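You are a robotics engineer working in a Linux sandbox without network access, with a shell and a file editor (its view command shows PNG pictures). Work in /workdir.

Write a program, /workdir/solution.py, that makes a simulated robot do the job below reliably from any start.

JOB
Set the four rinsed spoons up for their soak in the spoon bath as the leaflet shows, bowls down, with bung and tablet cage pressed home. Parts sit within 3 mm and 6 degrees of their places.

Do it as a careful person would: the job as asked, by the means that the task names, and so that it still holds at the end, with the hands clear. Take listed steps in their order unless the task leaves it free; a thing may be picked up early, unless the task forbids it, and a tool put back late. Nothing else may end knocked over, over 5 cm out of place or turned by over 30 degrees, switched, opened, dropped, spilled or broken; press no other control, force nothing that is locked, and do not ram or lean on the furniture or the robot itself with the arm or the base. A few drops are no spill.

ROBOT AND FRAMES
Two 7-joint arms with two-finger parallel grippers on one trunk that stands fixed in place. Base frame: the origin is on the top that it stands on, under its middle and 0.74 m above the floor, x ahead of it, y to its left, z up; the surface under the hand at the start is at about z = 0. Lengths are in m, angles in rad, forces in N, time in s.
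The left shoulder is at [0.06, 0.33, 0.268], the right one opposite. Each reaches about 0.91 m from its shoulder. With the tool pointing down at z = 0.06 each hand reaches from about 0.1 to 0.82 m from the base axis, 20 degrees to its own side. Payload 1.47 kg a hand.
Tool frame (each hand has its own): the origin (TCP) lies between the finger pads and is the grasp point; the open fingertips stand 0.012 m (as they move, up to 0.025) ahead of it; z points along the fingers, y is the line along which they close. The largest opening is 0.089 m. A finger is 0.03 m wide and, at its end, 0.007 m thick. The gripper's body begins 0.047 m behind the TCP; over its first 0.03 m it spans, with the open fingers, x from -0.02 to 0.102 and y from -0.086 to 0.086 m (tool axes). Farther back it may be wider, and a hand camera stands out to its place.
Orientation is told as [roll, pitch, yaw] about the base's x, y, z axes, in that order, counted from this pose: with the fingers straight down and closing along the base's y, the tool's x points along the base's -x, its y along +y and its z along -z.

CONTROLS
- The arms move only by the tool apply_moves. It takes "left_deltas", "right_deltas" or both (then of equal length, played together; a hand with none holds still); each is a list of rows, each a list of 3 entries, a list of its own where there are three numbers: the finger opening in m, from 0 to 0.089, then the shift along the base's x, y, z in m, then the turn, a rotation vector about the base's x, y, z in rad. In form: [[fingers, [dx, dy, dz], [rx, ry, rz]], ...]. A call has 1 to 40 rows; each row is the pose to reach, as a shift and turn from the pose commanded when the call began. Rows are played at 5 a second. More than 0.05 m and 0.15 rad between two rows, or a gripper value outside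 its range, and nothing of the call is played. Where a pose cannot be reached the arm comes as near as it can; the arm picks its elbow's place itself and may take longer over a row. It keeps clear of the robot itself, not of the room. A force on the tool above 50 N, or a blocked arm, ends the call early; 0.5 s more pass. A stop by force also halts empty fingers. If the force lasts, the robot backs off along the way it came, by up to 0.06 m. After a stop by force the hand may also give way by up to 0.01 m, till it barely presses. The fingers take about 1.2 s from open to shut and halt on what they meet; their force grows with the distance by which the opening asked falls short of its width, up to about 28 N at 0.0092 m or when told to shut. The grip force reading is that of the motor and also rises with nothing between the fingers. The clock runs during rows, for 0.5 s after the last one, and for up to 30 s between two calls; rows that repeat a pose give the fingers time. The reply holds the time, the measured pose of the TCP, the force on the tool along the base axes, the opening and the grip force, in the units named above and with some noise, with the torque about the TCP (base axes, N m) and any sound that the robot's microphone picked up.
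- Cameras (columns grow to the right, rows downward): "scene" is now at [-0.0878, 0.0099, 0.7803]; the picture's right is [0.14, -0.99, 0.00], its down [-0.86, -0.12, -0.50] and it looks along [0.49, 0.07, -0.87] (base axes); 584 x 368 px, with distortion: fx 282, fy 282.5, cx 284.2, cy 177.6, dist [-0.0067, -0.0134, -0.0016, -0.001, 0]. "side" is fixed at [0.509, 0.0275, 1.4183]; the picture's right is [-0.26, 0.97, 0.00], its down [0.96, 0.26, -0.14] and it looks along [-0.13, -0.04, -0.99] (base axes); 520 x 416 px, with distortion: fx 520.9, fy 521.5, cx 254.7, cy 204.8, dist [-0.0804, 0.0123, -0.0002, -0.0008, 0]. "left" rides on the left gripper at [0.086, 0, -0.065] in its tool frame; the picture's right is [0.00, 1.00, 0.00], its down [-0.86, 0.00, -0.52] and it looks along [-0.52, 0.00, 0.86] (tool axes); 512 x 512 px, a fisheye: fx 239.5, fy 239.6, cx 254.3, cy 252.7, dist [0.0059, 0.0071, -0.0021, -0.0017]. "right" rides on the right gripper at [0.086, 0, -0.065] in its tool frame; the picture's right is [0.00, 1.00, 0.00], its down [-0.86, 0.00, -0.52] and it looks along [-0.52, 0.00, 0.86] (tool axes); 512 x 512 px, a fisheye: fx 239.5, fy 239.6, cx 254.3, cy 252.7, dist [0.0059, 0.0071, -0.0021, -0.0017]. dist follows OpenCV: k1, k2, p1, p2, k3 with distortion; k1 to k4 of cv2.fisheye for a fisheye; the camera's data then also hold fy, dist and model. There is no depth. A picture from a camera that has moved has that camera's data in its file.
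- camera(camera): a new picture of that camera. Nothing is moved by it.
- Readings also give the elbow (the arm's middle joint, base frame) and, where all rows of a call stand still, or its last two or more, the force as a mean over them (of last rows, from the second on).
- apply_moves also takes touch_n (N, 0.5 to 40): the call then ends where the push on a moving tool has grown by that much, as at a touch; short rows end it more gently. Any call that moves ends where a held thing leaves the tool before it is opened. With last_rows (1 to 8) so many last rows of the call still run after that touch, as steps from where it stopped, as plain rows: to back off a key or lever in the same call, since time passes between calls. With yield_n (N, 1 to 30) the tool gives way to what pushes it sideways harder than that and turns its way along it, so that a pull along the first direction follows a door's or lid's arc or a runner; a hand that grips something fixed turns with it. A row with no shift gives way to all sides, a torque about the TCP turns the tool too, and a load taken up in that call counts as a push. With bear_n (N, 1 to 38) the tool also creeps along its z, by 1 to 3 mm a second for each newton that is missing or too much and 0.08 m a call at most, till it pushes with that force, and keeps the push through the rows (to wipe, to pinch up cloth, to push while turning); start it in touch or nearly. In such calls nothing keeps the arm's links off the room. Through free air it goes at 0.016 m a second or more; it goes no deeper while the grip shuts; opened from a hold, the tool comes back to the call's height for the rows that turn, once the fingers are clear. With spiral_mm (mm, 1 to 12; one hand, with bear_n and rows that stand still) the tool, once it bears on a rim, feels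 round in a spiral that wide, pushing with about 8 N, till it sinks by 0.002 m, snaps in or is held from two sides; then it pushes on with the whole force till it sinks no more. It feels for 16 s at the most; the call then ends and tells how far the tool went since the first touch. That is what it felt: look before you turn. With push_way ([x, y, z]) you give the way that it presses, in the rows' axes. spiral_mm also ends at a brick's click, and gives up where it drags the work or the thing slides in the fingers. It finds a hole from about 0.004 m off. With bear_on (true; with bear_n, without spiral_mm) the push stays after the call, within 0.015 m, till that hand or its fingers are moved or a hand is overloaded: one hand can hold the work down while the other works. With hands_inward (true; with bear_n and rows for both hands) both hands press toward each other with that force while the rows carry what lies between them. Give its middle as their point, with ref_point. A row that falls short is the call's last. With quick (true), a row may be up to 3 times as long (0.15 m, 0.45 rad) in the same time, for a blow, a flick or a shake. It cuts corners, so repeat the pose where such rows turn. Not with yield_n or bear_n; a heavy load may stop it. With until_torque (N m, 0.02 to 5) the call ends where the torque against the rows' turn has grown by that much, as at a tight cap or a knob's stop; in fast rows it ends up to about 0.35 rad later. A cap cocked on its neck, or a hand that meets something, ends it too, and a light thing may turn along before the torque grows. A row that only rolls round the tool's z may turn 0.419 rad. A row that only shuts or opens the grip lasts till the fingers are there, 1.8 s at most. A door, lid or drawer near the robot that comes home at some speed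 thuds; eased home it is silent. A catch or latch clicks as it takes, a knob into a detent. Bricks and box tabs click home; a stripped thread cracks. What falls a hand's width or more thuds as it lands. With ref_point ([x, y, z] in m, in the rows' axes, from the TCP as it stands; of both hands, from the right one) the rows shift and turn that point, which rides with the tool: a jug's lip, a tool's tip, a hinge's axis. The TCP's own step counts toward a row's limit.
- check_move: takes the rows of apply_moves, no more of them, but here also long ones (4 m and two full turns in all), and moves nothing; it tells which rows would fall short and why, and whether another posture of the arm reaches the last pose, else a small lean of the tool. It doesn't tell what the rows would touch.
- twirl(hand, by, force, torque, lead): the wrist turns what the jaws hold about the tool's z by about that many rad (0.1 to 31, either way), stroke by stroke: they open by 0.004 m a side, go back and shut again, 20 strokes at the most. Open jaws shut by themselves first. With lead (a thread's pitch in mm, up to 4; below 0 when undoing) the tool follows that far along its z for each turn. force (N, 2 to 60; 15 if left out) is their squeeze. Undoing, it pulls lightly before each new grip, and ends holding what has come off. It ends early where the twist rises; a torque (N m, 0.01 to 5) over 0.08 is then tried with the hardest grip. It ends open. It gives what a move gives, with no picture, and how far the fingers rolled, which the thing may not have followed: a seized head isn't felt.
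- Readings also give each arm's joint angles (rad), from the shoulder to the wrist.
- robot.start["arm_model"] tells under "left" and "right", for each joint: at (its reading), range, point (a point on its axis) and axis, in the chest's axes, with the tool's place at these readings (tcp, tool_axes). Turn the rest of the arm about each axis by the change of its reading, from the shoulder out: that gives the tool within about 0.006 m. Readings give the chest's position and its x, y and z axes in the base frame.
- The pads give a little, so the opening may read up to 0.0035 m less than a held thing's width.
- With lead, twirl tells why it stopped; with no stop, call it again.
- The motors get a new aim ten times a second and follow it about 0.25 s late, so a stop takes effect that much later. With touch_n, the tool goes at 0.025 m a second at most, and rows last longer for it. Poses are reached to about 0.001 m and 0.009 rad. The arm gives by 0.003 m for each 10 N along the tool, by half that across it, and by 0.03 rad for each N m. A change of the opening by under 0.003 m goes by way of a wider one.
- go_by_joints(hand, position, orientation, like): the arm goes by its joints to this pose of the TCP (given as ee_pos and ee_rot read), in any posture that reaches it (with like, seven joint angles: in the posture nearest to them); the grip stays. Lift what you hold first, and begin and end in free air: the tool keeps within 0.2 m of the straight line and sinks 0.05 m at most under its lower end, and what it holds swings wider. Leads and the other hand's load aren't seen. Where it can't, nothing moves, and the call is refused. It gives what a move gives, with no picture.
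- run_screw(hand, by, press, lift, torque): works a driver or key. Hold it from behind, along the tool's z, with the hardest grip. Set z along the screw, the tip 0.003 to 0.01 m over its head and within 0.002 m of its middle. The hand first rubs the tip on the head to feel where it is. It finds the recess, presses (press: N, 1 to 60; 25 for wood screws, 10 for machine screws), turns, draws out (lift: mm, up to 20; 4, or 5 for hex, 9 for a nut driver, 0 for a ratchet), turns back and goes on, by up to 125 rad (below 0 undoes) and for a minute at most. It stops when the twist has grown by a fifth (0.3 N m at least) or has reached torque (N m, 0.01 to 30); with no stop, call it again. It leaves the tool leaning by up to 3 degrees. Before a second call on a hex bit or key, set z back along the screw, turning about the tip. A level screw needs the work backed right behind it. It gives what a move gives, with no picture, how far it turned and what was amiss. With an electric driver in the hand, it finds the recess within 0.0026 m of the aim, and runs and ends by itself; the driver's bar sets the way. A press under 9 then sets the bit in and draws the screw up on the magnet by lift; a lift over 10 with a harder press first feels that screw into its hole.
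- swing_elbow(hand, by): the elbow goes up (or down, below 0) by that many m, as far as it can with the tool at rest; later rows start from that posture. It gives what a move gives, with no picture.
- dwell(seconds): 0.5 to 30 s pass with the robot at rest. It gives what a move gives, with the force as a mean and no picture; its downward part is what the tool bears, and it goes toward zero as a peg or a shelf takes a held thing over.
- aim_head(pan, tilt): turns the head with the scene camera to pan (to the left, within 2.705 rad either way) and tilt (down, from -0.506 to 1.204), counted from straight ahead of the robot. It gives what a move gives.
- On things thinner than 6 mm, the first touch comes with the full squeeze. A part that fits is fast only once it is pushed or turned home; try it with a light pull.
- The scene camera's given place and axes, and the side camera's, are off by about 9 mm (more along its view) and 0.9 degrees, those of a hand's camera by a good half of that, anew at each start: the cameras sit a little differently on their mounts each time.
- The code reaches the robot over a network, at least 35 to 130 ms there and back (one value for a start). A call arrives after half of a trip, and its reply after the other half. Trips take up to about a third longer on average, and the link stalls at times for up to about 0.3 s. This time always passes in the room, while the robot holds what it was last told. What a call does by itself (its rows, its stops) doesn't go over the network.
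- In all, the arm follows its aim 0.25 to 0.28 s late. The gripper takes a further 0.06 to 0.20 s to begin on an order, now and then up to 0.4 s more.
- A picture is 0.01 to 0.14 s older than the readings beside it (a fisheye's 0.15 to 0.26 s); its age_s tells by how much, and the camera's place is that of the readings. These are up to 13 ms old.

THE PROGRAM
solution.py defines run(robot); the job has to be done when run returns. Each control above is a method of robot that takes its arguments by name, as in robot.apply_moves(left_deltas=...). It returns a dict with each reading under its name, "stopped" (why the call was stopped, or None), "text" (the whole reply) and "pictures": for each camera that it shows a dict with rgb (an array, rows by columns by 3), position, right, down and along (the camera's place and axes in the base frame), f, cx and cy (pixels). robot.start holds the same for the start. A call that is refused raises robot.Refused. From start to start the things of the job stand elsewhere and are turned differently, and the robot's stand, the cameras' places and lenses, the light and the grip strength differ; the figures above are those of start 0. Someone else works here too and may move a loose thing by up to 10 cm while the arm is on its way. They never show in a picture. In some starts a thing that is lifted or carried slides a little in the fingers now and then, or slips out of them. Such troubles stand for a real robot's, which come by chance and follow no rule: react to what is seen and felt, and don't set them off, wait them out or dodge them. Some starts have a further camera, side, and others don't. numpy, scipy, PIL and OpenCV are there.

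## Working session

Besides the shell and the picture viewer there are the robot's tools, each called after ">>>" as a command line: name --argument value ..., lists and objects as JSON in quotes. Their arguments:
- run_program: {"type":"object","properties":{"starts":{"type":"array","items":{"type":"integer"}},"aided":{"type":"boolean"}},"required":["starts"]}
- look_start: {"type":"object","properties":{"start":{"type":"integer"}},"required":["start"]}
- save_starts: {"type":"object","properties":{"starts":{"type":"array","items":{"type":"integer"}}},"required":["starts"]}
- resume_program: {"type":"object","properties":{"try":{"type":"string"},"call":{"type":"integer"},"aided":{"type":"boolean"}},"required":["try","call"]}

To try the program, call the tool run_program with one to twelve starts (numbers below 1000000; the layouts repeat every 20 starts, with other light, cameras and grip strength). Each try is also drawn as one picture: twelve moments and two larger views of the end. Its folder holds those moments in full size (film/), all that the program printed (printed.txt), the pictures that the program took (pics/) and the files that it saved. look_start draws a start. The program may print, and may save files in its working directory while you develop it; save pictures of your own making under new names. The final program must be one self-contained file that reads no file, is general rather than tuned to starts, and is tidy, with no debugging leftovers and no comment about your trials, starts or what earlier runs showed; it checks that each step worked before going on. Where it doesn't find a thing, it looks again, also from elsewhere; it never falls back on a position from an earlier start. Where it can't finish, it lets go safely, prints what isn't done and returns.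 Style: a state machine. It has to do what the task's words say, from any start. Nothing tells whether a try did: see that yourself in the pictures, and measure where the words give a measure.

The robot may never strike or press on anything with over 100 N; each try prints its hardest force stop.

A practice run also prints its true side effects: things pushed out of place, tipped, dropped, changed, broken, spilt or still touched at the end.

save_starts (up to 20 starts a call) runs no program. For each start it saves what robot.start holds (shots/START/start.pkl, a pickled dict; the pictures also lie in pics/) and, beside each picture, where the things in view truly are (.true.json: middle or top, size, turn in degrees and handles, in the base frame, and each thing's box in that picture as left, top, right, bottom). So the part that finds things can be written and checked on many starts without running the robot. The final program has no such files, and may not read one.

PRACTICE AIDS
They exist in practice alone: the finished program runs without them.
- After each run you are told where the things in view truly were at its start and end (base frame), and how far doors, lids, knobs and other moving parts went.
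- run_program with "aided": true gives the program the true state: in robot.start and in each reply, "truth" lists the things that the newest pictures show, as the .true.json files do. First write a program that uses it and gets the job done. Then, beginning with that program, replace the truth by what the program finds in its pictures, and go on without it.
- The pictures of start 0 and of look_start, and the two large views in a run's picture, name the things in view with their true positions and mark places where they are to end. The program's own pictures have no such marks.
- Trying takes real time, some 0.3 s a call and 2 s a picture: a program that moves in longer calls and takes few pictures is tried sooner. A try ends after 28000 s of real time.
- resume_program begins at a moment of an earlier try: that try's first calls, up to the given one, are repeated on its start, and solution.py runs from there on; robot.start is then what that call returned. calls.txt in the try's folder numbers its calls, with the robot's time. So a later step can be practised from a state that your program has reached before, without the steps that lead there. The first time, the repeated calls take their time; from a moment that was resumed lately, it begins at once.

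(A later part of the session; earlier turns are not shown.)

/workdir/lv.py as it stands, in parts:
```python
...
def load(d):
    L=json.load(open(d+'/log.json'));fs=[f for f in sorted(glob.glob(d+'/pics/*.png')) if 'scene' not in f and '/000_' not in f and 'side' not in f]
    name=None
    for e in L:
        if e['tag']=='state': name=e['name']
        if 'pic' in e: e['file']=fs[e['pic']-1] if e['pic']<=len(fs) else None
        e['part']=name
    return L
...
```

View /workdir/pics/m_scene.png

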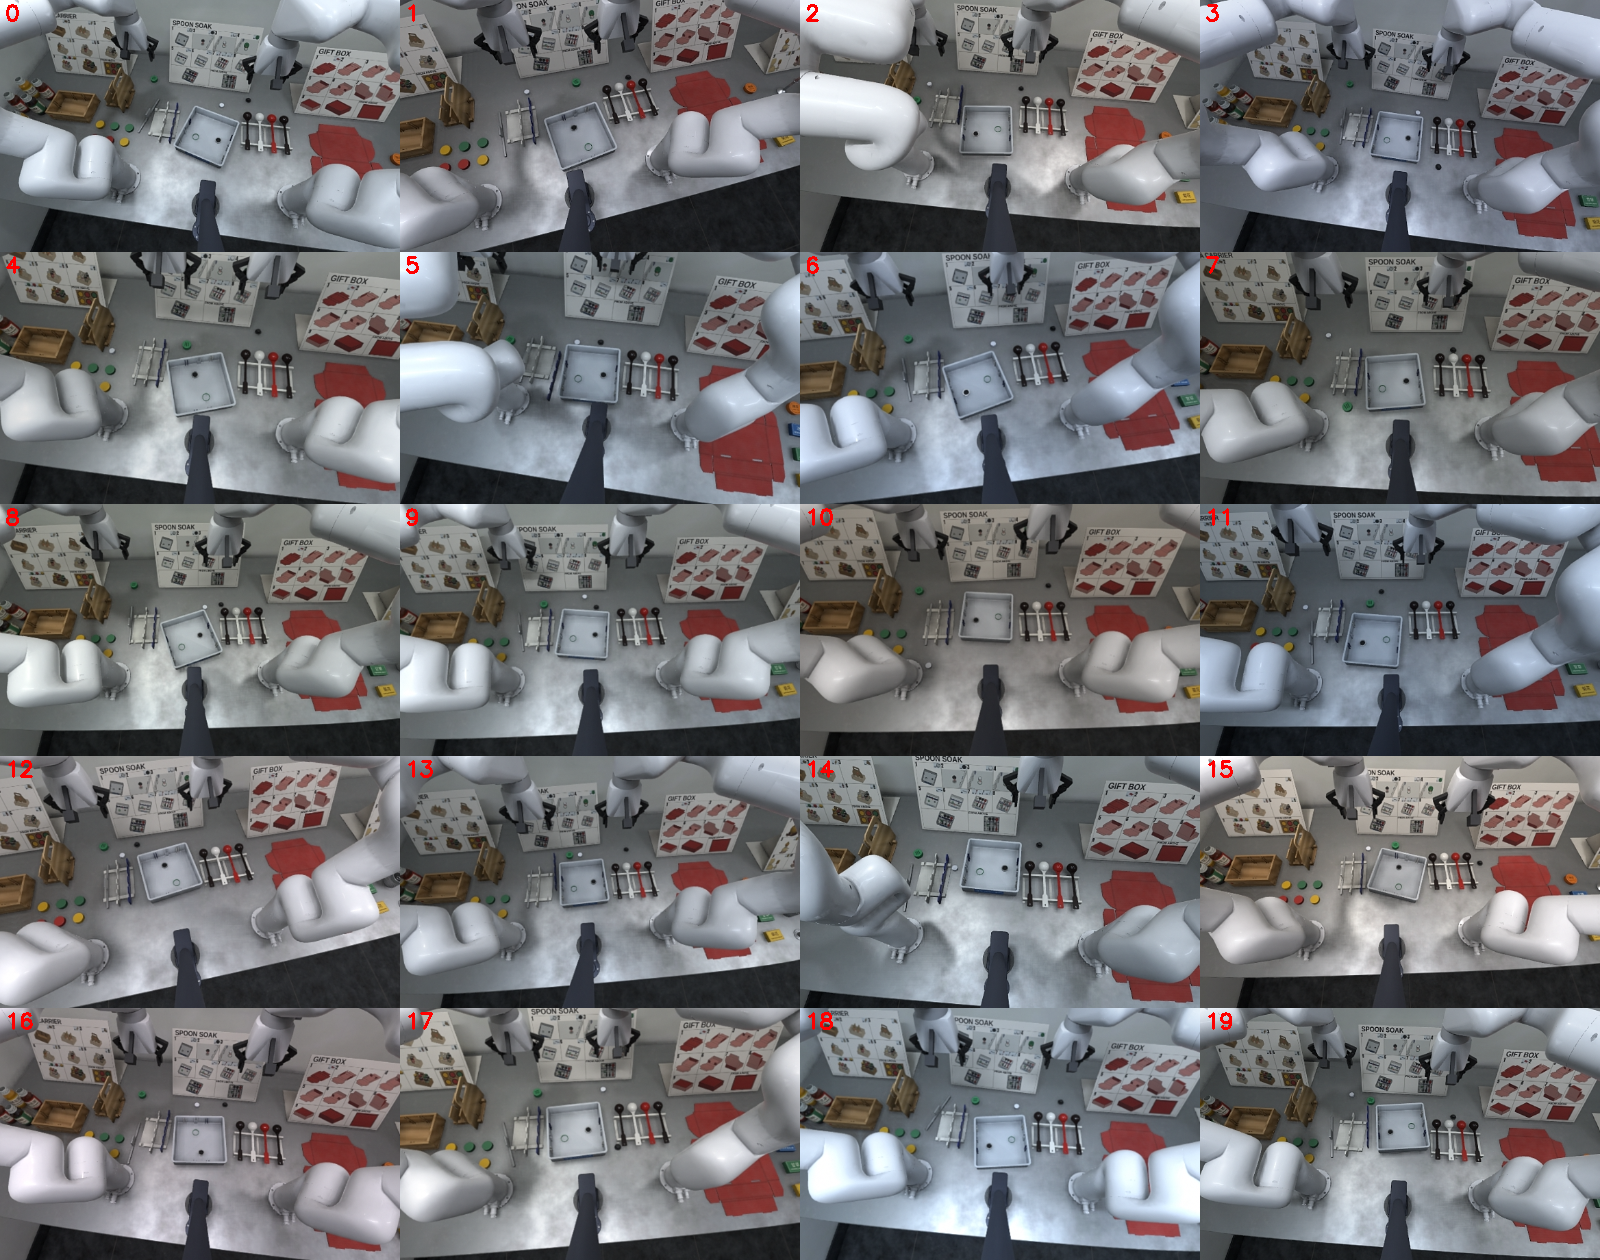

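View /workdir/data/020_start17/film.png

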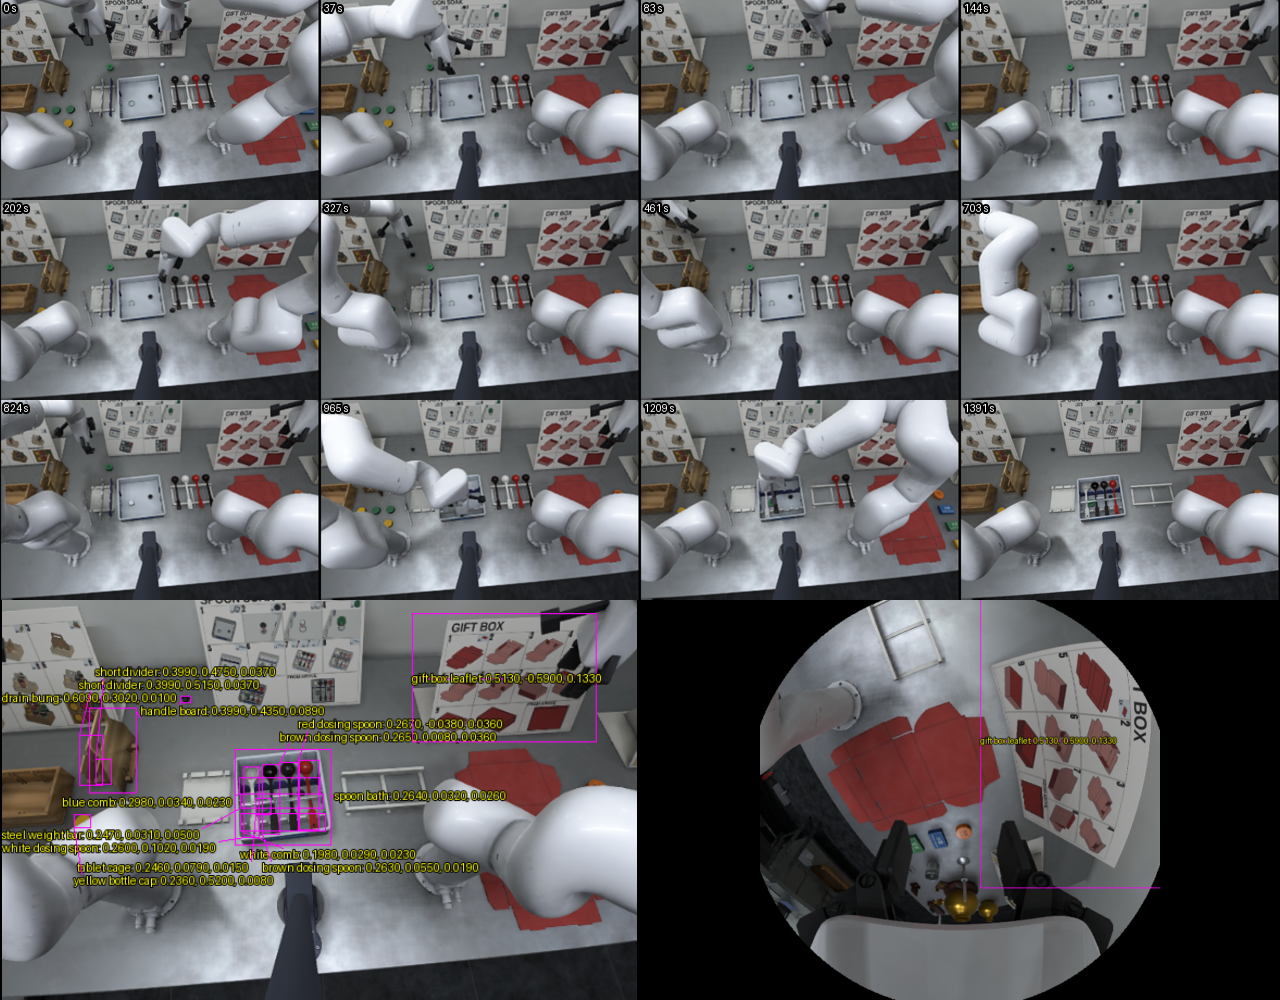

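```bash
cd /workdir && python3 - <<'E'
import json,glob,numpy as np
np.set_printoptions(precision=3,suppress=True,linewidth=200)
for s in range(20):
    T={}
    for f in glob.glob(f'shots/{s}/pics/*.true.json'):
        d=json.load(open(f)); 
        for u in (d if isinstance(d,list) else d.get('things',[])): T[u['name']]=u
    if s==0: print(list(T)); print(T['spoon bath'])
    out=[]
    for n in T:
        if 'leaflet' in n and ('gift' in n or 'soak' in n or 'spoon' in n): out.append(f"{n[:9]} {np.array(T[n].get('centre') or T[n].get('middle'))} y{T[n].get('yaw')}")
    print(s,*sorted(out),'|',*[f"{n[-4:]} {np.array(T[n]['centre'][:2])}" for n in ('drain bung','sterilising tablet','tablet cage') if n in T])
E
python3 lv.py 020_start17 873 965 | grep -v check | cut -c1-200
```

```text
['spoon bath', 'sterilising tablet', 'blue comb', 'white comb', 'steel weight bar', 'white dosing spoon', 'brown dosing spoon', 'red dosing spoon', 'drain bung', 'tablet cage', 'handle board', 'short divider', 'green bottle cap']
{'name': 'spoon bath', 'centre': [0.282, 0.022, 0.026], 'size': [0.21, 0.214, 0.052], 'yaw': -107.0, 'tilt': 0, 'foot_top_z': [0.0, 0.052], 'box': [-17, -13, 167, 198]}
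0 | bung [ 0.515 -0.161] blet [ 0.466 -0.031] cage [0.591 0.338]
1 spoon soa [ 0.666 -0.047  0.133] y-90.0 | bung [ 0.465 -0.321] blet [0.486 0.14 ] cage [ 0.486 -0.081]
2 | bung [ 0.489 -0.08 ] blet [0.47  0.386] cage [0.368 0.422]
3 spoon soa [ 0.613 -0.008  0.133] y-93.0 | bung [ 0.136 -0.164] blet [ 0.402 -0.057] cage [0.543 0.332]
4 spoon soa [0.606 0.036 0.133] y-90.0 | bung [ 0.488 -0.209] blet [0.321 0.395] cage [0.384 0.091]
5 spoon soa [0.57  0.001 0.133] y-88.0 | bung [0.36  0.032] blet [0.343 0.131] cage [0.311 0.412]
6 spoon soa [ 0.606 -0.094  0.133] y-92.0 | bung [ 0.466 -0.337] blet [ 0.411 -0.053] cage [0.479 0.32 ]
7 spoon soa [ 0.601 -0.052  0.133] y-88.0 | bung [ 0.412 -0.216] blet [0.466 0.342] cage [0.137 0.207]
8 spoon soa [ 0.621 -0.031  0.133] y-91.0 | bung [ 0.413 -0.143] blet [ 0.397 -0.059] cage [0.542 0.312]
9 spoon soa [0.611 0.113 0.133] y-91.0 | bung [ 0.406 -0.037] blet [0.469 0.019] cage [0.429 0.22 ]
10 spoon soa [ 0.619 -0.011  0.133] y-87.0 | bung [ 0.486 -0.283] blet [0.098 0.247] cage [0.457 0.338]
11 spoon soa [0.678 0.05  0.133] y-90.0 | bung [0.503 0.05 ] blet [0.411 0.4  ] cage [0.43  0.101]
12 spoon soa [0.674 0.019 0.133] y-90.0 | bung [0.525 0.138] blet [0.475 0.206] cage [0.538 0.288]
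13 spoon soa [0.612 0.124 0.133] y-87.0 | bung [ 0.478 -0.229] blet [0.46  0.022] cage [0.461 0.078]
14 | bung [ 0.476 -0.146] blet [0.339 0.197] cage [0.397 0.361]
15 spoon soa [ 0.665 -0.043  0.133] y-93.0 | bung [ 0.383 -0.433] blet [0.48  0.109] cage [ 0.495 -0.027]
16 spoon soa [ 0.608 -0.022  0.133] y-90.0 | bung [ 0.478 -0.081] blet [0.458 0.056] cage [0.488 0.34 ]
17 spoon soa [ 0.624 -0.026  0.133] y-91.0 | bung [ 0.194 -0.128] blet [ 0.472 -0.097] cage [0.474 0.195]
18 spoon soa [0.602 0.058 0.133] y-94.0 | bung [ 0.456 -0.265] blet [ 0.413 -0.056] cage [0.428 0.14 ]
19 spoon soa [0.628 0.    0.133] y-90.0 | bung [ 0.411 -0.235] blet [0.508 0.258] cage [0.475 0.159]
873 pic 119 l | spoon bat [264.  32.  26.] y-87.0 t0 f0 | white com [198.  29.  23.] y-87.0 t0 f6
   bath True [265.1  32.6  -0.6] y-86.9 t0.1
   refine white comb [198.3  29.5   5.6] y-86.9 t0.1 0.54
873 == choose white comb [198.3  29.5   5.6] y-86.9 t0.1
873 == reach white spoon [ 282.8 -206.9   23. ] y0.0 t0.0
874 apply l t974 [197.4  28.7 279.5] [0.0, 0.0, 1.62] w59.9 [0.4 0.5 0.5]
875 go_by l t977 [299.3 500.1 359.5] [-0.0, 0.0, 1.9] w59.9 [-0.2  0.5  0.2]
   plan right [ 295.3 -206.9   47.6] [12.5  0.  24.6] gap 6
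880 apply r t980 [ 295.6 -206.6  219. ] [0.0, -0.0, 3.14] w26.8 [ 0.4 -0.1  0. ]
881 apply r t981 [ 295.8 -207.3  158.6] [-0.0, -0.01, 3.14] w26.8 [ 0.1 -0.5  0.9]
883 pic 120 r | spoon bat [264.  32.  26.] y-87.0 t0 f0 | white dos [ 284. -208.   34.] y0.0 t180 f23
   refine white spoon [ 282.8 -206.9   23.3] y0.2 t0.0 0.59
884 apply r t985 [ 296.  -206.7   98.1] [-0.0, -0.0, -3.14] w26.8 [-1.  -0.5 -0.4] {'touch_n': 5}
886 pic 121 r | spoon bat [264.  32.  26.] y-87.0 t0 f0 | white dos [ 284. -208.   34.] y0.0 t180 f23
   refine white spoon [ 282.7 -207.    23.7] y0.1 t0.1 0.60
886 == grip white spoon [ 282.7 -207.    23.7] y0.1 t0.1
887 apply r t987 [ 296.1 -206.7   94.2] [-0.0, 0.0, -3.14] w26.8 [-0.3 -0.7  0.3]
888 apply r t991 [ 296.  -206.5   49.4] [-0.0, 0.0, 3.14] w26.8 [-0.1 -0.1  0.2] {'touch_n': 4}
889 apply r t992 [ 296.  -206.5   49.3] [-0.0, 0.0, 3.14] w9.3 [-0.5  0.2  0.2]
890 apply r t993 [ 296.  -206.6   49.3] [-0.0, 0.0, 3.14] w9.3 [ 0.4 -0.4 -0.1]
890 == carry white spoon 
891 apply r t995 [ 296.1 -206.5  109.1] [-0.0, 0.0, 3.14] w9.3 [-0.2  0.2  0.1]
895 apply r t999 [283.3 -39.5 109.7] [0.0, 0.0, -3.11] w0.0 [ 0.3 -0.5  0.1] INJECTED drop
895 == put_back white spoon 
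895 == dropped white spoon 
895 == find white spoon [270.  -39.9  84.1] y1.8 t0.0
896 apply r t1000 [283.4 -40.1 280.6] [-0.0, 0.0, -3.11] w0.0 [0.6 0.2 0.3]
897 go_by r t1004 [ 300.6 -500.3  359.8] [0.0, 0.0, -1.9] w0.0 [ 0.5 -0.3 -0.4]
900 apply l t1007 [215.9  74.  219.9] [-0.0, 0.45, 2.21] w88.7 [ 0.2 -0.3  0.2]
901 apply l t1010 [237.2  44.9 144.1] [0.0, 0.45, 2.21] w88.7 [-0.7  0.8 -0.6]
903 pic 122 l | spoon bat [264.  32.  26.] y-87.0 t0 f0 | white dos [ 265. -108.    3.] y6.0 t6 f-18
904 apply l t1012 [289.5  15.  144.2] [0.0, 0.45, 2.21] w88.7 [ 0.3 -0.4 -0.2]
906 pic 123 l | spoon bat [264.  32.  26.] y-87.0 t0 f0 | white dos [ 265. -108.    3.] y6.0 t6 f-18
907 apply l t1014 [288.7  75.1 143.2] [0.0, 0.45, 2.21] w88.7 [-0.1 -0.4 -0.3]
909 pic 124 l | spoon bat [264.  32.  26.] y-87.0 t0 f0 | white dos [ 265. -108.    3.] y6.0 t6 f-18
   sight white spoon | 1.13 [ 264.9 -108.1    9.3] y6.1 t6.1 | 0.98 [ 264.3 -108.    16.1] y6.2 t173.7 | 0.89 [ 264.3 -110.5    4.5] y3.7 t0.1
912 apply l t1036 [ 220.5 -109.3  143.1] [0.0, 0.0, 0.01] w88.7 [ 0.2  0.7 -0.7]
913 apply l t1037 [ 220.3 -108.8  124.1] [0.0, 0.0, 0.01] w88.7 [-0.2 -0.8 -0.3]
915 pic 125 l | spoon bat [264.  32.  26.] y-87.0 t0 f0 | white dos [ 265. -108.    3.] y6.0 t6 f-18
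918 apply l t1042 [ 283.5 -149.   125.1] [0.0, -0.0, 2.01] w88.7 [ 0.7  0.4 -0.2]
920 pic 126 l | spoon bat [264.  32.  26.] y-87.0 t0 f0 | white dos [ 265. -108.    3.] y6.0 t6 f-18
923 apply l t1048 [293.3 -75.2 125.5] [0.0, 0.0, -2.28] w88.7 [ 0.1 -0.5 -0.2]
925 pic 127 l | spoon bat [264.  32.  26.] y-87.0 t0 f0 | white dos [ 265. -108.    3.] y6.0 t6 f-18
   sight white spoon | 1.10 [ 264.7 -107.7   10.3] y6.4 t6.2 | 1.00 [ 264.2 -108.    15.9] y6.2 t173.7 | 0.71 [ 264.5 -111.     3.7] y3.6 t0.3
925 == choose white spoon [ 264.7 -107.7   10.3] y6.4 t6.2
925 == inspect white spoon 
925 == choose white spoon [ 264.7 -107.7   10.3] y6.4 t6.2
925 == reach white spoon [ 264.7 -107.7   10.3] y6.4 t6.2
926 apply l t1052 [290.8 -74.9 280.1] [0.0, 0.0, -2.28] w88.7 [-0.4  0.3 -0.1]
927 go_by l t1057 [300.4 499.8 359.7] [-0.0, 0.0, 1.9] w88.7 [0.6 0.4 0. ]
   plan right [ 274.5 -107.2   36.1] [12.5  0.  24.6] gap 3
932 apply r t1062 [ 254.7 -113.5  220.7] [0.02, -0.11, 0.11] w18.8 [-0.6  0.   0. ]
933 apply r t1062 [ 263.6 -110.8  145.7] [0.02, -0.11, 0.12] w18.8 [ 0.  -0.8  0.2]
935 pic 128 r | spoon bat [264.  32.  26.] y-87.0 t0 f0 | white dos [ 265. -108.    3.] y6.0 t6 f-18
   refine white spoon [ 264.6 -107.8   10.1] y6.3 t6.1 0.56
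936 apply r t1067 [ 269.2 -108.2   86.5] [0.01, -0.11, 0.12] w18.8 [0.6 0.  0.3] {'touch_n': 5}
938 pic 129 r | spoon bat [264.  32.  26.] y-87.0 t0 f0 | white dos [ 265. -108.    3.] y6.0 t6 f-18
   refine white spoon [ 264.4 -107.8   10.2] y6.3 t6.1 0.54
938 == grip white spoon [ 264.4 -107.8   10.2] y6.3 t6.1
939 apply r t1069 [ 268.9 -106.7   81. ] [-0.0, -0.11, 0.11] w18.8 [-0.5  0.4  0.1]
940 apply r t1072 [ 274.5 -106.2   37. ] [-0.0, -0.11, 0.11] w18.8 [ 0.   0.3 -0.3] {'touch_n': 4}
941 apply r t1073 [ 274.3 -106.4   36.1] [-0.0, -0.11, 0.11] w9.3 [ 0.  -1.1 -0.1]
942 apply r t1074 [ 274.3 -106.4   36.1] [-0.0, -0.11, 0.11] w9.3 [ 0.4 -0.7 -1.2]
942 == carry white spoon 
943 apply r t1076 [ 265.4 -106.9  120.1] [-0.0, -0.11, 0.11] w9.3 [-0.2 -0.5  0.4]
946 apply r t1079 [272.5 102.3 119. ] [0.0, -0.0, 0.06] w9.3 [-0.6 -0.9  0. ]
947 apply r t1080 [271.8 102.9 109.7] [0.0, -0.0, 0.06] w9.3 [0.9 0.3 0.4]
947 == align white spoon 
949 pic 130 r | spoon bat [264.  32.  26.] y-87.0 t0 f0 | white dos [259. 102.  78.] y3.0 t1 f66
   bath True [263.4  31.8  -0.3] y-86.9 t0.1
950 apply r t1082 [270.9 102.3  90.1] [0.0, -0.0, 0.06] w9.3 [-0.5  0.6 -0.3]
952 pic 131 r | spoon bat [264.  32.  26.] y-87.0 t0 f0 | white dos [258. 102.  59.] y3.0 t1 f48
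   bath True [263.7  31.8  -0.2] y-86.9 t0.1
   held [12.7  0.  24.4] [14.5  0.1 24.2]
952 == insert white spoon 
953 apply r t1086 [273.3 103.7  82.5] [0.0, 0.01, 0.06] w9.3 [-0.1  0.3  0.9]
954 apply r t1089 [273.2 103.3  52.6] [0.0, 0.01, 0.06] w9.3 [-0.1 -0.5 -0.1] {'touch_n': 4}
955 apply r t1090 [273.4 103.3  50.2] [0.0, 0.01, 0.06] w9.3 [ 0.2 -0.1 -0.1] {'touch_n': 3} stopped in row 4 (right hand):
955 == release white spoon 
956 apply r t1092 [273.3 103.3  50.2] [0.0, 0.01, 0.05] w17.8 [0.  0.9 0.3]
957 apply r t1094 [272.6 103.1 139.9] [0.0, 0.0, 0.05] w17.8 [-0.1  0.6  0.6]
958 apply r t1096 [272.1 103.1 160.1] [-0.0, 0.01, 0.05] w59.7 [ 0.2 -0.8 -0.5]
960 pic 132 r | spoon bat [264.  32.  26.] y-87.0 t0 f0 | white dos [260. 103.  19.] y3.0 t0 f8
   bath True [263.6  31.7  -0.7] y-87.0 t0.0
   refine white spoon [258.5 102.7  24.2] y3.0 t0.1 0.61
960 == choose white spoon [258.5 102.7  24.2] y3.0 t0.1
960 == reach first brown spoon [ 282.7 -152.    23. ] y0.0 t0.0
   plan right [ 295.2 -152.    47.6] [12.5  0.  24.6] gap 6
965 apply r t1099 [ 294.1 -152.   160.3] [0.0, -0.0, -0.0] w26.5 [1.2 0.9 0.8]
```

```bash
cd /workdir && cat src/a_geometry.py src/b_vision.py
```

```text
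"""Sets four spoons up in the spoon bath, with bung, tablet, cage, combs and weight bar."""
import copy
import heapq
import itertools
from dataclasses import dataclass, field, replace

import cv2
import numpy as np
from scipy.optimize import least_squares
from scipy.spatial import cKDTree
from scipy.spatial.transform import Rotation

# ---------------------------------------------------------------- geometry

MM = 0.001
X, Y, Z = np.eye(3)
TOOL_DOWN = np.diag([-1.0, 1.0, -1.0])


def unit(vectors):
    return vectors / (np.linalg.norm(vectors, axis=-1, keepdims=True) + 1e-12)


def wrap(angle):
    return (angle + np.pi) % (2 * np.pi) - np.pi


def turn(vector):
    return cv2.Rodrigues(np.asarray(vector, float))[0]


def turn_vector(matrix):
    return Rotation.from_matrix(matrix).as_rotvec()


def heading(yaw):
    return np.array([np.cos(yaw), np.sin(yaw), 0.0])


def bearing(vector):
    return np.arctan2(vector[1], vector[0])


class Pose:
    """A rigid placement: pose(points) maps points, a * b chains, ~a inverts."""

    def __init__(self, pos=(0, 0, 0), axes=np.eye(3)):
        self.pos, self.axes = np.array(pos, float), np.array(axes, float)

    def __call__(self, points):
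        return np.asarray(points) @ self.axes.T + self.pos

    def __mul__(self, other):
        return Pose(self(other.pos), self.axes @ other.axes)

    def __invert__(self):
        return Pose(-self.pos @ self.axes, self.axes.T)

    def __add__(self, shift):
        return Pose(self.pos + shift, self.axes)

    def back(self, distance):
        """Drawn back against its own z."""
        return self + -distance * self.axes[:, 2]

    def nudged(self, step):
        """Shifted by step[:3] and turned by step[3:], both in its own axes."""
        return self * Pose(step[:3], turn(step[3:]))

    def offset(self, other):
        """The step that nudges this pose onto the other."""
        return np.r_[(other.pos - self.pos) @ self.axes, turn_vector(self.axes.T @ other.axes)]


def tool_axes(yaw, pitch=0.0):
    return turn(yaw * Z) @ turn(pitch * Y) @ TOOL_DOWN


class Shape:
    """A solid made of lofts (stacks of rings, in mm), as triangles and samples of its convex edges."""

    def __init__(self, *lofts, spacing=2.5 * MM):
        triangles, edges = [], []
        for rings in lofts:
            caps = rings[[0, -1]].mean(1, keepdims=True) + 0 * rings[:1]
            rings = np.concatenate([caps[:1], rings, caps[1:]]) * MM
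            a, d = rings[:-1], rings[1:]
            b, c = np.roll(a, -1, 1), np.roll(d, -1, 1)
            normals = unit(np.cross(c - a, d - b))
            triangles += [np.stack(t, 2).reshape(-1, 3, 3) for t in ((a[1:], b[1:], c[1:]), (a[:-1], c[:-1], d[:-1]))]
            edges.append(np.stack([a[1:], b[1:], normals[1:], normals[:-1]], 2).reshape(-1, 4, 3))
            edges.append(np.stack([a, d, np.roll(normals, 1, 1), normals], 2).reshape(-1, 4, 3))
        self.triangles = np.concatenate(triangles)
        start, end, left, right = np.concatenate(edges).transpose(1, 0, 2)
        convex = np.sum(np.cross(left, right) * unit(end - start), 1) > 0.02
        counts = np.ceil(np.linalg.norm(end - start, axis=1) / spacing - 0.3).astype(int) * convex
        index = np.repeat(np.arange(len(counts)), counts)
        along = np.concatenate([(np.arange(n) + 0.5) / n for n in counts if n])[:, None]
        self.points = start[index] + along * (end - start)[index]
        self.tangents = unit(end - start)[index]
        self.faces = np.stack([left[index], right[index]])
        self.sharp = np.sum(left * right, 1)[index] < 0.8
        random = np.random.default_rng(0)
        area = np.linalg.norm(np.cross(*(self.triangles[:, 1:] - self.triangles[:, :1]).transpose(1, 0, 2)), axis=1)
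        chosen = self.triangles[random.choice(len(area), 400, p=area / area.sum())]
        self.skin = np.einsum("nk,nkd->nd", random.dirichlet([2, 2, 2], 400), chosen)
        self.cloud, self.middle = np.r_[self.points, self.skin], (self.points.min(0) + self.points.max(0)) / 2
        self.tree = cKDTree(self.cloud)

    def across(self, direction):
        """The same solid with only those edges that run roughly in this direction."""
        shape, keep = copy.copy(self), np.abs(self.tangents @ direction) > 0.8
        shape.points, shape.tangents, shape.faces, shape.sharp = self.points[keep], self.tangents[keep], self.faces[:, keep], self.sharp[keep]
        return shape

    def hides(self, eye, points):
        """Which points lie behind the solid as seen from the eye, all in its own frame."""
        corners = self.triangles - eye
        normal = np.cross(corners[:, 1] - corners[:, 0], corners[:, 2] - corners[:, 0])
        depth = np.sum(normal * corners[:, 0], 1)
        corners, normal, depth = corners[depth < 0], normal[depth < 0], depth[depth < 0]
        rays = points - eye - 1.5 * MM * unit(points - eye)
        hit = rays @ normal.T < depth
        for i in range(3):
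            hit &= rays @ np.cross(corners[:, i - 1], corners[:, i]).T < 0
        return hit.any(1)

    def outline(self, eye):
        """Indices of the edge samples that show from the eye."""
        facing = np.sum(self.faces * (eye - self.points), 2) > 0
        index = np.flatnonzero((facing[0] != facing[1]) | (facing[0] & self.sharp))
        return index[~self.hides(eye, self.points[index])]


def lathe(profile, centre=(0, 0), sides=28):
    """Loft round an upright axis from (radius, height) pairs."""
    circle = [heading(a) for a in np.arange(sides) * 2 * np.pi / sides]
    return np.array([[r * c + [*centre, z] for c in circle] for r, z in profile])


def beam(sections):
    """Loft along x from (x, width, bottom, top) sections."""
    return np.array([[[x, -w / 2, low], [x, w / 2, low], [x, w / 2, high], [x, -w / 2, high]]
                     for x, w, low, high in sections], float)


def tray(profile, half, corner):
    """Loft round a rounded rectangle from (outset, height) pairs."""
    angles = np.radians([q + a for q in (0, 90, 180, 270) for a in (0, 30, 60, 90)])
    centres = np.repeat([[1, 1, 0], [-1, 1, 0], [-1, -1, 0], [1, -1, 0]], 4, 0) * [half[0] - corner, half[1] - corner, 0]
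    return np.array([[c + (corner + out) * heading(a) + z * Z for c, a in zip(centres, angles)] for out, z in profile])


def comb(gap):
    flank = [(-gap / 2 - 4.8, 34), (-gap / 2, 25), (-gap / 2 + 0.01, 20)]
    notch = flank + [(-x, z) for x, z in flank[::-1]]
    top = [(-101, 34)] + [(middle + x, z) for middle in (-70.5, -23.5, 23.5, 70.5) for x, z in notch] + [(101, 34)]
    return Shape(beam([(x, 4.8, 0, z) for x, z in top]))


BUNG = Shape(lathe([(10.5, 0), (10.5, 4.5), (13.6, 4.51), (13.6, 6), (7.6, 6.01), (7.6, 16.7)]))
TABLET = Shape(lathe([(11.0, 0.2), (11.0, 12.6)]))
CAGE = Shape(lathe([(16, 15), (16, 0.3), (18.3, 0.3), (18.3, 17)], sides=36))
BAR = Shape(beam([(x, 7.3, 0, z) for x, z in ((-101, 9.3), (-19.4, 9.3), (-19.39, 37.7), (19.39, 37.7), (19.4, 9.3), (101, 9.3))]))
SPOON = Shape(beam([(x, w, 1.7, 3.8) for x, w in ((-94.7, 20.8), (-50, 18.4), (-43, 9.7), (44, 8.9), (58, 22.6))]),
              lathe([(20.2, 1)] + [(20.2 * np.cos(a), 2.8 + 20 * np.sin(a)) for a in np.arange(0, 1.5, 0.28)], (74.9, 0)))
DRAIN, RING = (50.4, 9.05), (-48.1, -16.05)
MARKS = lathe([(10.85, 10.6), (10.85, 10.7)], DRAIN), lathe([(14.8, 6.1), (14.8, 6.2)], RING)
WALLS = tray([(2.5, 0), (2.5, 49), (7.2, 49.01), (7.2, 52), (0, 52), (0, 6)], (102.5, 104.5), 3)
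FLOOR_MARKS, BATH, MARKED_BATH = Shape(*MARKS), Shape(WALLS, spacing=5 * MM), Shape(WALLS, *MARKS, spacing=3.5 * MM)
GUIDES = np.array([[x, y + side, 45] for x in (-98, -94, 94, 98) for y in (33, -17, -67) for side in (-6, 0, 6)]) * MM
SPOON_RAILS = np.array([[x, y, 1] for x in (-68, -64, -60, 33, 37, 41) for y in range(-27, 28, 3)]) * MM
COMB_RAILS = np.array([[x, y, 10] for x in (-72, -67, -62, -58, 58, 62, 67, 72) for y in range(-20, 21, 4)]) * MM
FLOOR, HALF_LENGTH, HALF_BATH = 6 * MM, 101 * MM, 102.5 * MM


# ---------------------------------------------------------------- pictures

CAMERA_PLACE = np.array([0.086, 0.0, -0.065])
BODY_ROW = 410
FINGER_PROFILE = [(0, 7, 13), (35, 11, 15), (42, 17, 15), (58, 33, 15), (72, 42, 15)]
OPPONENT = np.array([[1 / 3, 1 / 3, 1 / 3], [1, -1, 0], [-0.5, -0.5, 1]], np.float32)


def tip_reach(opening):
    """How far the fingertips stand ahead of the TCP."""
    return np.sqrt(0.055 ** 2 - (opening / 2 - 0.0089) ** 2) - 0.0298


class View:
    """A hand camera's picture; it shares its arm's correction of the camera's mount."""

    def __init__(self, picture, tool, opening, mount):
        self.lens = {key: picture[key] for key in ("f", "fy", "cx", "cy", "dist")}
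        u, _, vt = np.linalg.svd(np.array([picture[key] for key in ("right", "down", "along")]).T)
        self.nominal = Pose(picture["position"], u @ vt)
        self.tool, self.opening, self.mount = tool, opening, mount
        self.rgb = np.asarray(picture["rgb"], np.uint8)
        self.usable = self.clear_of_gripper()
        colours = self.rgb[self.usable][::7] + 4.0
        tint = colours / colours.mean(1, keepdims=True)
        neutral = np.abs(tint - np.median(tint, 0)).max(1) < 0.06
        self.grey = np.median(tint[neutral], 0) * np.median(colours[neutral])

    @property
    def camera(self):
        return self.nominal.nudged(self.mount)

    def pixels(self, points, camera=None):
        x, y, z = np.moveaxis((~(camera or self.camera))(points), -1, 0)
        radius = np.hypot(x, y) + 1e-12
        angle = np.arctan2(radius, z)
        scale = angle * np.polyval([*self.lens["dist"][::-1], 1], np.minimum(angle, 1.4) ** 2) / radius
        return np.stack([self.lens["f"] * scale * x + self.lens["cx"], self.lens["fy"] * scale * y + self.lens["cy"]], -1)

    def clear_of_gripper(self):
        mask = cv2.circle(np.zeros(self.rgb.shape[:2], np.uint8), (256, 256), 270, 1, -1)
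        for side, pair in itertools.product((1, -1), zip(FINGER_PROFILE, FINGER_PROFILE[1:])):
            corners = [[x * MM, side * (self.opening / 2 + y * MM), tip_reach(self.opening) - up * MM]
                       for up, out, half in pair for y in (0, out) for x in (-half, half)]
            cv2.fillConvexPoly(mask, cv2.convexHull(self.pixels(self.tool(corners)).round().astype(np.int32)), 0)
        mask[BODY_ROW:] = 0
        return cv2.erode(mask, np.ones((5, 5)), borderValue=0) > 0

    def sees(self, pixels):
        cols, rows = np.moveaxis(np.clip(pixels.round().astype(int), 0, np.array(self.usable.shape[::-1]) - 1), -1, 0)
        return self.usable[rows, cols]

    def shows(self, points):
        """Which points are in the picture and not behind the gripper."""
        pixels = self.pixels(points)
        between_fingers = np.abs((~self.tool)(points)[:, 1]) < self.opening / 2 + MM
        return self.sees(pixels) | (between_fingers & (pixels[:, 1] > 3) & (pixels[:, 1] < BODY_ROW))

    def mapped(self, change):
        """The same view with its camera and tool carried over into another frame."""
        view = copy.copy(self)
        view.nominal, view.tool = change * self.nominal, change * self.tool
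        return view

    def colours(self, pixels):
        """Brightness, red-green and blue-yellow at a grid of pixels, relative to the picture's grey."""
        image = ((self.rgb + np.float32(4)) / self.grey.astype(np.float32)) @ OPPONENT.T
        return cv2.remap(image, pixels.astype(np.float32), None, cv2.INTER_LINEAR)

    def edges(self, points, tangents, reach):
        """For each edge sample: the nearby edge pixel, the normal there and a weight from 0 to 1."""
        pixels = self.pixels(points)
        along = self.pixels(points + 0.1 * MM * tangents) - pixels
        length = np.linalg.norm(along, axis=1) * np.linalg.norm(points - self.camera.pos, axis=1) / (0.1 * MM * self.lens["f"])
        along = unit(along)
        normals = along @ [[0, 1], [-1, 0]]
        steps = np.arange(-reach - 2.5, reach + 2.6, 0.5)
        grid = pixels[:, None, None] + np.array([-1.2, 0, 1.2])[:, None, None] * along[:, None, None] \
            + steps[:, None] * normals[:, None, None]
        strips = self.colours(grid.reshape(len(points), -1, 2)).reshape(*grid.shape[:3], 3)
        profile = strips.mean(1)
        across = np.linalg.norm(cv2.filter2D(profile, -1, np.array([[-1, -2, -3, -2, 0, 2, 3, 2, 1]]) / 18), axis=2)
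        sideways = np.linalg.norm(strips[:, 2] - strips[:, 0], axis=2) / 2.4
        contrast = across / (profile[..., 0] + 0.25)
        clear = contrast ** 2 / (contrast ** 2 + 0.02 ** 2) / (1 + (sideways / (0.5 * across + 1e-6)) ** 2)
        before, middle, after = across[:, 4:-6], across[:, 5:-5], across[:, 6:-4]
        peak = (middle >= before) & (middle > after)
        shift = steps[5:-5] + 0.25 * (before - after) / np.minimum(before - 2 * middle + after, -1e-9)
        weight = clear[:, 5:-5] * peak
        best = np.argmax(weight * middle ** 0.3 * np.exp(-(steps[5:-5] / reach) ** 2), 1)
        shift, weight = (a[np.arange(len(best)), best] for a in (shift * peak, weight))
        return pixels + shift[:, None] * normals, normals, weight * (length > 0.3)


def fit(shape, pose, views, spread, reaches=(3, 2, 1.5, 1.5), screens=(), mount=None):
    """Moves the pose, within its spread (six standard deviations), onto the edges in the views.

    Screens are (shape, pose) pairs that may hide it. A given mount is corrected too, in place.
    Returns the pose and the share of its outline that the pictures confirm.
    """
    prior, shown = pose, []
    for view in views:
        eye = view.camera.pos
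        index = shape.outline((~pose)(eye))
        index = index[view.shows(pose(shape.points[index]))]
        for other, place in screens:
            index = index[~other.hides((~place)(eye), (~place * pose)(shape.points[index]))]
        if len(index) > 2:
            shown.append((view, shape.points[index], shape.tangents[index]))
    if not shown:
        return pose, 0.0
    stiffness = np.r_[1 / np.asarray(spread) ** 2, [] if mount is None else [1 / 0.01 ** 2] * 6]
    for reach in reaches:
        errors, slopes, weights = [], [], []
        for view, points, tangents in shown:
            found, normals, weight = view.edges(pose(points), tangents @ pose.axes.T, reach)
            pixels = view.pixels(pose(points))
            slope = np.stack([np.sum((view.pixels(pose(points) + 1e-6 * a) - pixels) * normals, 1) for a in np.eye(3)], 1) / 1e-6
            blocks = [(points, slope @ pose.axes)]
            if mount is not None:
                blocks.append(((~view.camera * pose)(points), -slope @ view.camera.axes))
            slopes.append(np.hstack([m for arm, push in blocks for m in (push, np.cross(arm, push))]))
            errors.append(np.sum((found - pixels) * normals, 1))
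            weights.append(weight)
        errors, slopes, weights = map(np.concatenate, (errors, slopes, weights))
        drift = np.r_[prior.offset(pose), [] if mount is None else mount]
        step = np.zeros(len(drift))
        for _ in range(6):
            trust = weights / (1 + ((errors - slopes @ step) / (reach / 3)) ** 2)
            step = np.linalg.solve(slopes.T @ (slopes * trust[:, None]) + np.diag(stiffness),
                                   slopes.T @ (trust * errors) - stiffness * drift)
        pose = pose.nudged(step[:6])
        if mount is not None:
            mount += step[6:]
    confirmed = weights * np.exp(-(errors - slopes @ step) ** 2)
    lengthwise = np.concatenate([np.abs(tangents[:, 0]) > 0.95 for _, _, tangents in shown])
    shares = [confirmed[group].sum() / (group.sum() + 3) for group in (lengthwise, ~lengthwise) if group.sum() > 5]
    return pose, np.prod(shares) ** (1 / len(shares)) if shares else 0.0
```

```bash
cd /workdir && cat src/c_search.py U.py t_fall.py
```

```text
# ---------------------------------------------------------------- finding things

CELL = 2.5 * MM


def some(items, count):
    """At most that many of the items, evenly spread."""
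    return items[np.linspace(0, len(items) - 1, min(count, len(items))).astype(int)]


def tone(colours):
    """Log brightness and two hues from a view's colours."""
    light = np.maximum(colours[..., :1], 0.02)
    return np.concatenate([np.log(light + 0.03), colours[..., 1:] / (light + 0.15)], -1)


def likeness(tones, colour):
    """1 where the tones lie between the colour's two limits, falling to 0 outside."""
    low, high = np.array(colour, np.float32)
    outside = np.maximum(low - tones, 0) + np.maximum(tones - high, 0)
    return np.exp(-np.sum((outside / np.array([0.3, 0.1, 0.1], np.float32)) ** 2, -1))


class Overhead:
    """A view redrawn as if its camera looked straight down."""
    HALF, FOCUS = 260, 190

    def __init__(self, view):
        self.eye = view.camera.pos
        u, v = np.mgrid[-self.HALF:self.HALF, -self.HALF:self.HALF][::-1] / self.FOCUS
        pixels = view.pixels(self.eye + np.dstack([u, v, -np.ones_like(u)]))
        self.tones = tone(view.colours(pixels))
        self.valid = cv2.erode(view.sees(pixels).astype(np.float32), np.ones((3, 3)))
        self.trust = self.valid / (1 + (u ** 2 + v ** 2) ** 3).astype(np.float32)

    def features(self, blur):
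        """Edge direction (as a doubled angle), tones and ones, all weighted by trust."""
        gx, gy = (cv2.Sobel(self.tones, -1, *order, scale=1 / 8) for order in ((1, 0), (0, 1)))
        xx, xy, yy = (np.sum(a * b, 2) for a, b in ((gx, gx), (gx, gy), (gy, gy)))
        edges = cv2.GaussianBlur(np.dstack([xx - yy, 2 * xy]) / (xx + yy + 0.025 ** 2)[..., None], (0, 0), blur)
        return np.dstack([edges, self.tones, np.ones_like(xx)]) * self.trust[..., None]

    def onto(self, image, corner, size, height):
        """The image laid on a level grid at that height."""
        scale = self.FOCUS / (self.eye[2] - height)
        warp = np.c_[np.eye(2) * CELL * scale, self.HALF + (corner - self.eye[:2]) * scale]
        return cv2.warpAffine(image, warp, size, flags=cv2.INTER_LINEAR | cv2.WARP_INVERSE_MAP)


class Chart:
    """What several views agree on, level by level, over a rectangle of the table."""
    LEVEL, BORDER = 4 * MM, 66

    def __init__(self, views, low, high, blur=0.7):
        self.low = np.array(low[:2], float)
        self.size = ((np.array(high[:2]) - self.low) / CELL).astype(int) + 1
        self.layers = [(sheet, sheet.features(blur)) for sheet in map(Overhead, views)]
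        self.levels = {}

    def level(self, index):
        if index not in self.levels:
            total = sum(sheet.onto(image, self.low - self.BORDER * CELL, (self.size + 2 * self.BORDER).tolist(), index * self.LEVEL)
                        for sheet, image in self.layers)
            count = total[..., 5:]
            self.levels[index] = (total[..., :2] / (count + 0.15 * len(self.layers) ** 0.5)).transpose(2, 0, 1).copy(), \
                total[..., 2:5] / (count + 1e-3)
        return self.levels[index]

    def search(self, shape, colour, attitudes, yaws, count):
        """The best places, apart from each other, for the shape in any of the attitudes and yaws."""
        best, choice = np.zeros(self.size[::-1], np.float32), np.zeros(self.size[::-1], int)
        poses, alike = [], {}
        for attitude in attitudes:
            eye = (~attitude)([1e-3, 2e-3, 10])
            index = shape.outline(eye)
            index = index[np.hypot(*(shape.tangents[index] @ attitude.axes.T)[:, :2].T) > 0.7]
            lengthwise = np.abs(shape.tangents[index, 0]) > 0.95
            index = np.r_[some(index[lengthwise], 28), some(index[~lengthwise], 16)]
            skin = shape.skin[~shape.hides(eye, shape.skin)][:12 if colour else 0]
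            for yaw in yaws:
                pose = Pose(axes=turn(yaw * Z)) * attitude
                doubled = 2 * bearing(pose.axes @ shape.tangents[index].T)
                score = np.zeros_like(best)
                for (level, window), angle in zip(self.windows(pose(shape.points[index])), doubled):
                    for layer, weight in zip(self.level(level)[0], (np.cos(angle), np.sin(angle))):
                        cv2.scaleAdd(layer[window], -weight / len(index), score, score)
                if colour:
                    match = np.zeros_like(best)
                    for level, window in self.windows(pose(skin)):
                        if level not in alike:
                            alike[level] = likeness(self.level(level)[1], colour)
                        match += alike[level][window]
                    score *= 0.2 + 0.8 * match / len(skin)
                choice[score > best] = len(poses)
                np.maximum(best, score, out=best)
                poses.append(pose)
        rows, cols = np.nonzero((best == cv2.dilate(best, np.ones((7, 7)))) & (best > 0))
        return [(poses[choice[rows[i], cols[i]]] + [*(self.low + CELL * np.array([cols[i], rows[i]])), 0], best[rows[i], cols[i]])
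                for i in np.argsort(-best[rows, cols])[:count]]

    def windows(self, points):
        for col, row, level in (points / [CELL, CELL, self.LEVEL] + [self.BORDER, self.BORDER, 0]).round().astype(int):
            yield level, np.s_[row:row + self.size[1], col:col + self.size[0]]


def find_bath(views, low, high, rough=False):
    """The bath's pose, up to a quarter turn, and its score; rough allows for an uncorrected mount."""
    places = Chart(views, low, high, blur=2).search(BATH, None, [Pose()], np.radians(np.arange(0, 90, 2)), 2)
    spread = [0.01, 0.01, 0.01, 0.01, 0.01, 0.05] if rough else [0.01, 0.01, 0.001, 0.001, 0.001, 0.05]
    fits = [fit(BATH, pose.nudged([0, 0, 0, 0, 0, yaw]), views, spread, (8, 5, 3, 2)) for pose, _ in places for yaw in (0, np.pi / 2)]
    return max(fits, key=lambda found: found[1], default=(None, 0.0))


def nearest_turn(pose, like):
    """The quarter turn of the pose that is nearest to the other."""
    return pose.nudged([0, 0, 0, 0, 0, np.round(pose.offset(like)[5] / (np.pi / 2)) * np.pi / 2])


def calibrate(views, guess):
    """Corrects the mount that the views share from the empty bath; returns the bath's pose and score."""
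    mount, corners = views[0].mount, np.array([[-105, -105, 52], [105, -105, 52], [105, 105, 52], [-105, 105, 52]]) * MM
    sightings = [(view, *find_bath([view], guess.pos - 0.06, guess.pos + 0.06, rough=True)) for view in views]
    sightings = [(view.nominal, ~view.camera * nearest_turn(pose, guess)) for view, pose, score in sightings if score > 0.5]
    if len(sightings) < 3:
        return guess, 0.0

    def misfit(steps):
        places = [(camera.nudged(steps[:6]) * seen)(corners) for camera, seen in sightings]
        return np.r_[np.ravel(places - (guess + steps[6:9]).nudged([0, 0, 0, 0, 0, steps[9]])(corners)) / (2 * MM),
                     steps[:6] / 0.01, (guess.pos[2] + steps[8]) / MM]

    guess = Pose(guess.pos, turn(bearing(guess.axes[:, 0]) * Z))
    steps = least_squares(misfit, np.zeros(10), loss="soft_l1", x_scale=0.01).x
    mount[:] = steps[:6]

    def drain_light(pose):
        spots = [(view, view.pixels(pose([[*DRAIN, 8]] * np.array(MM)))) for view in views]
        return np.median([view.colours(spot[None])[0, 0, 0] for view, spot in spots if view.sees(spot)[0]] or [9])

    pose = min(((guess + steps[6:9]).nudged([0, 0, 0, 0, 0, steps[9] + n * np.pi / 2]) for n in range(4)), key=drain_light)
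    pose, marks = fit(FLOOR_MARKS, pose + -pose.pos[2] * Z, views, [0.01, 0.01, 2e-4, 2e-4, 2e-4, 0.1], (8, 6, 4, 3), mount=mount)
    pose, rim = fit(BATH, pose, views, [0.01, 0.01, 0.002, 0.002, 0.002, 0.1], (4, 3, 2, 1.5, 1.5), mount=mount)
    return pose, min(marks, rim)


def relief(views):
    """Points on whatever stands on the table, by stereo between level views a few centimetres apart."""
    first, *others = sheets = [Overhead(view) for view in views]
    images = [s.tones - cv2.GaussianBlur(s.tones, (0, 0), 4) for s in sheets]
    size, top = first.valid.shape, first.eye[2]
    nearness = np.arange(1 / (top + 0.03), 1 / 0.09, 0.09)
    heights = top - 1 / nearness
    costs = np.zeros((len(heights), *size), np.float16)
    for cost, height in zip(costs, heights):
        errors = []
        for sheet, image in zip(others, images[1:]):
            scale = (top - height) / (sheet.eye[2] - height)
            warp = np.c_[np.eye(2) * scale, first.HALF * (1 - scale) + (first.eye - sheet.eye)[:2] * first.FOCUS / (sheet.eye[2] - height)]
            moved, valid = (cv2.warpAffine(a, warp, size, flags=cv2.INTER_LINEAR | cv2.WARP_INVERSE_MAP) for a in (image, sheet.valid))
            gap, power = (cv2.blur(cv2.transform(a, np.ones((1, 3))), (7, 7)) for a in ((moved - images[0]) ** 2, moved ** 2 + images[0] ** 2))
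            errors.append(np.where(valid > 0.99, (gap + 0.0005) / (power + 0.0005), 1))
        cost[:] = np.mean(errors, 0)
    slope = np.hypot(*(cv2.Sobel(first.tones[..., 0], -1, *order, scale=1 / 8) for order in ((1, 0), (0, 1))))
    rows, cols = np.nonzero((slope > 0.03) & (first.valid > 0))
    costs = costs[:, rows, cols]
    best = costs[1:-1].argmin(0) + 1
    below, least, above = (costs[best + step, np.arange(len(best))].astype(float) for step in (-1, 0, 1))
    rival = np.where(np.abs(np.arange(len(heights))[:, None] - best) > 3, costs, 1).min(0)
    index = best + np.clip((below - above) / (2 * np.maximum(below - 2 * least + above, 1e-4)), -0.5, 0.5)
    rays = np.c_[(cols - first.HALF) / first.FOCUS, (rows - first.HALF) / first.FOCUS, -np.ones(len(rows))]
    points = first.eye + rays / np.interp(index, np.arange(len(heights)), nearness)[:, None]
    points = points[(least < 0.2) & (rival > 2 * least + 0.1) & (points[:, 2] > 8 * MM)]
    return points[cKDTree(points).query_ball_point(points, 8 * MM, return_length=True) > 12]


def confirmed(clouds):
    """The stereo points that a second cloud bears out, and the others that lie in a large patch."""
    points = np.concatenate(clouds)
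    twice = np.sum([cKDTree(cloud).query(points, distance_upper_bound=12 * MM)[0] < 1 for cloud in clouds], 0) > 1
    patch = np.concatenate([cKDTree(cloud).query_ball_point(cloud, 0.03, return_length=True) for cloud in clouds])
    return points[twice], points[~twice & (patch * (1 - points[:, 2] / 0.35) ** 2 > 60)]
from T import *
from lv import load,find,NAMES,ps as _ps
def view(e,L):
    m=[u for u in L if u['tag']=='parts'][0]
    c=json.load(open(e['file'][:-4]+'.json'));c['rgb']=cv2.imread(e['file'])[:,:,::-1]
    v=View(c,Pose(e['pos'],e['axes']),e['w'],np.array(m['mounts'][e['side']])).mapped(Pose(-np.array(m['bias'][e['side']])));v.e=e;return v
def triples(L):
    P=[e for e in L if 'pic' in e and e['tag']=='survey'];out=[]
    for a,b,c in zip(P,P[1:],P[2:]):
        if abs(np.linalg.norm(np.subtract(a['pos'],b['pos']))-.04)<.005 and abs(np.linalg.norm(np.subtract(a['pos'],c['pos']))-.04)<.005 and a['side']==c['side']: out.append((a,b,c))
    return out
def pp(p): return _ps(dict(pos=p.pos,axes=p.axes))
SURVEYS=['016_start0']+['018_start%d'%k for k in (3,4,5,7,10,14,17,26)]
from U import *
from fake import Fake
def world(d,start):
    L=load(find(d));m=[u for u in L if u['tag']=='parts'][0]
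    j=Job(Fake('data/012_start4',start));T=j.table;T.bath=Pose(**m['bath'])
    for p in T.parts: T.note(p,Sighting(Pose(**m['poses'][p.name]),True,1))
    T.overview=[view(t[0],L) for t in triples(L)]
    T.note_clutter([p for p in pickle.load(open(f'data/{d}/rel.pkl','rb')) if len(p)])
    return j,T
if __name__=='__main__':
  for d in sys.argv[1:]:
    j,T=world(d,int(d.split('start')[1])%20)
    for p in T.parts:
        j.part=p;t=time.time();g=j.plan();tool=p.pose*g.hold;t1=time.time();j.travel(g.arm,tool.back(.11))
        print(p.name,g.arm.side,g.upright,'pitch %.2f'%np.arcsin(tool.axes[2,0]),g.hold.pos*1000,'gap %.1f'%(1000*clearance(tool,g.opening,T.obstacles(p))),'%.1f %.1f'%(t1-t,time.time()-t1))
        p.pose=p.seats(T.bath)[0];p.seated=True
```

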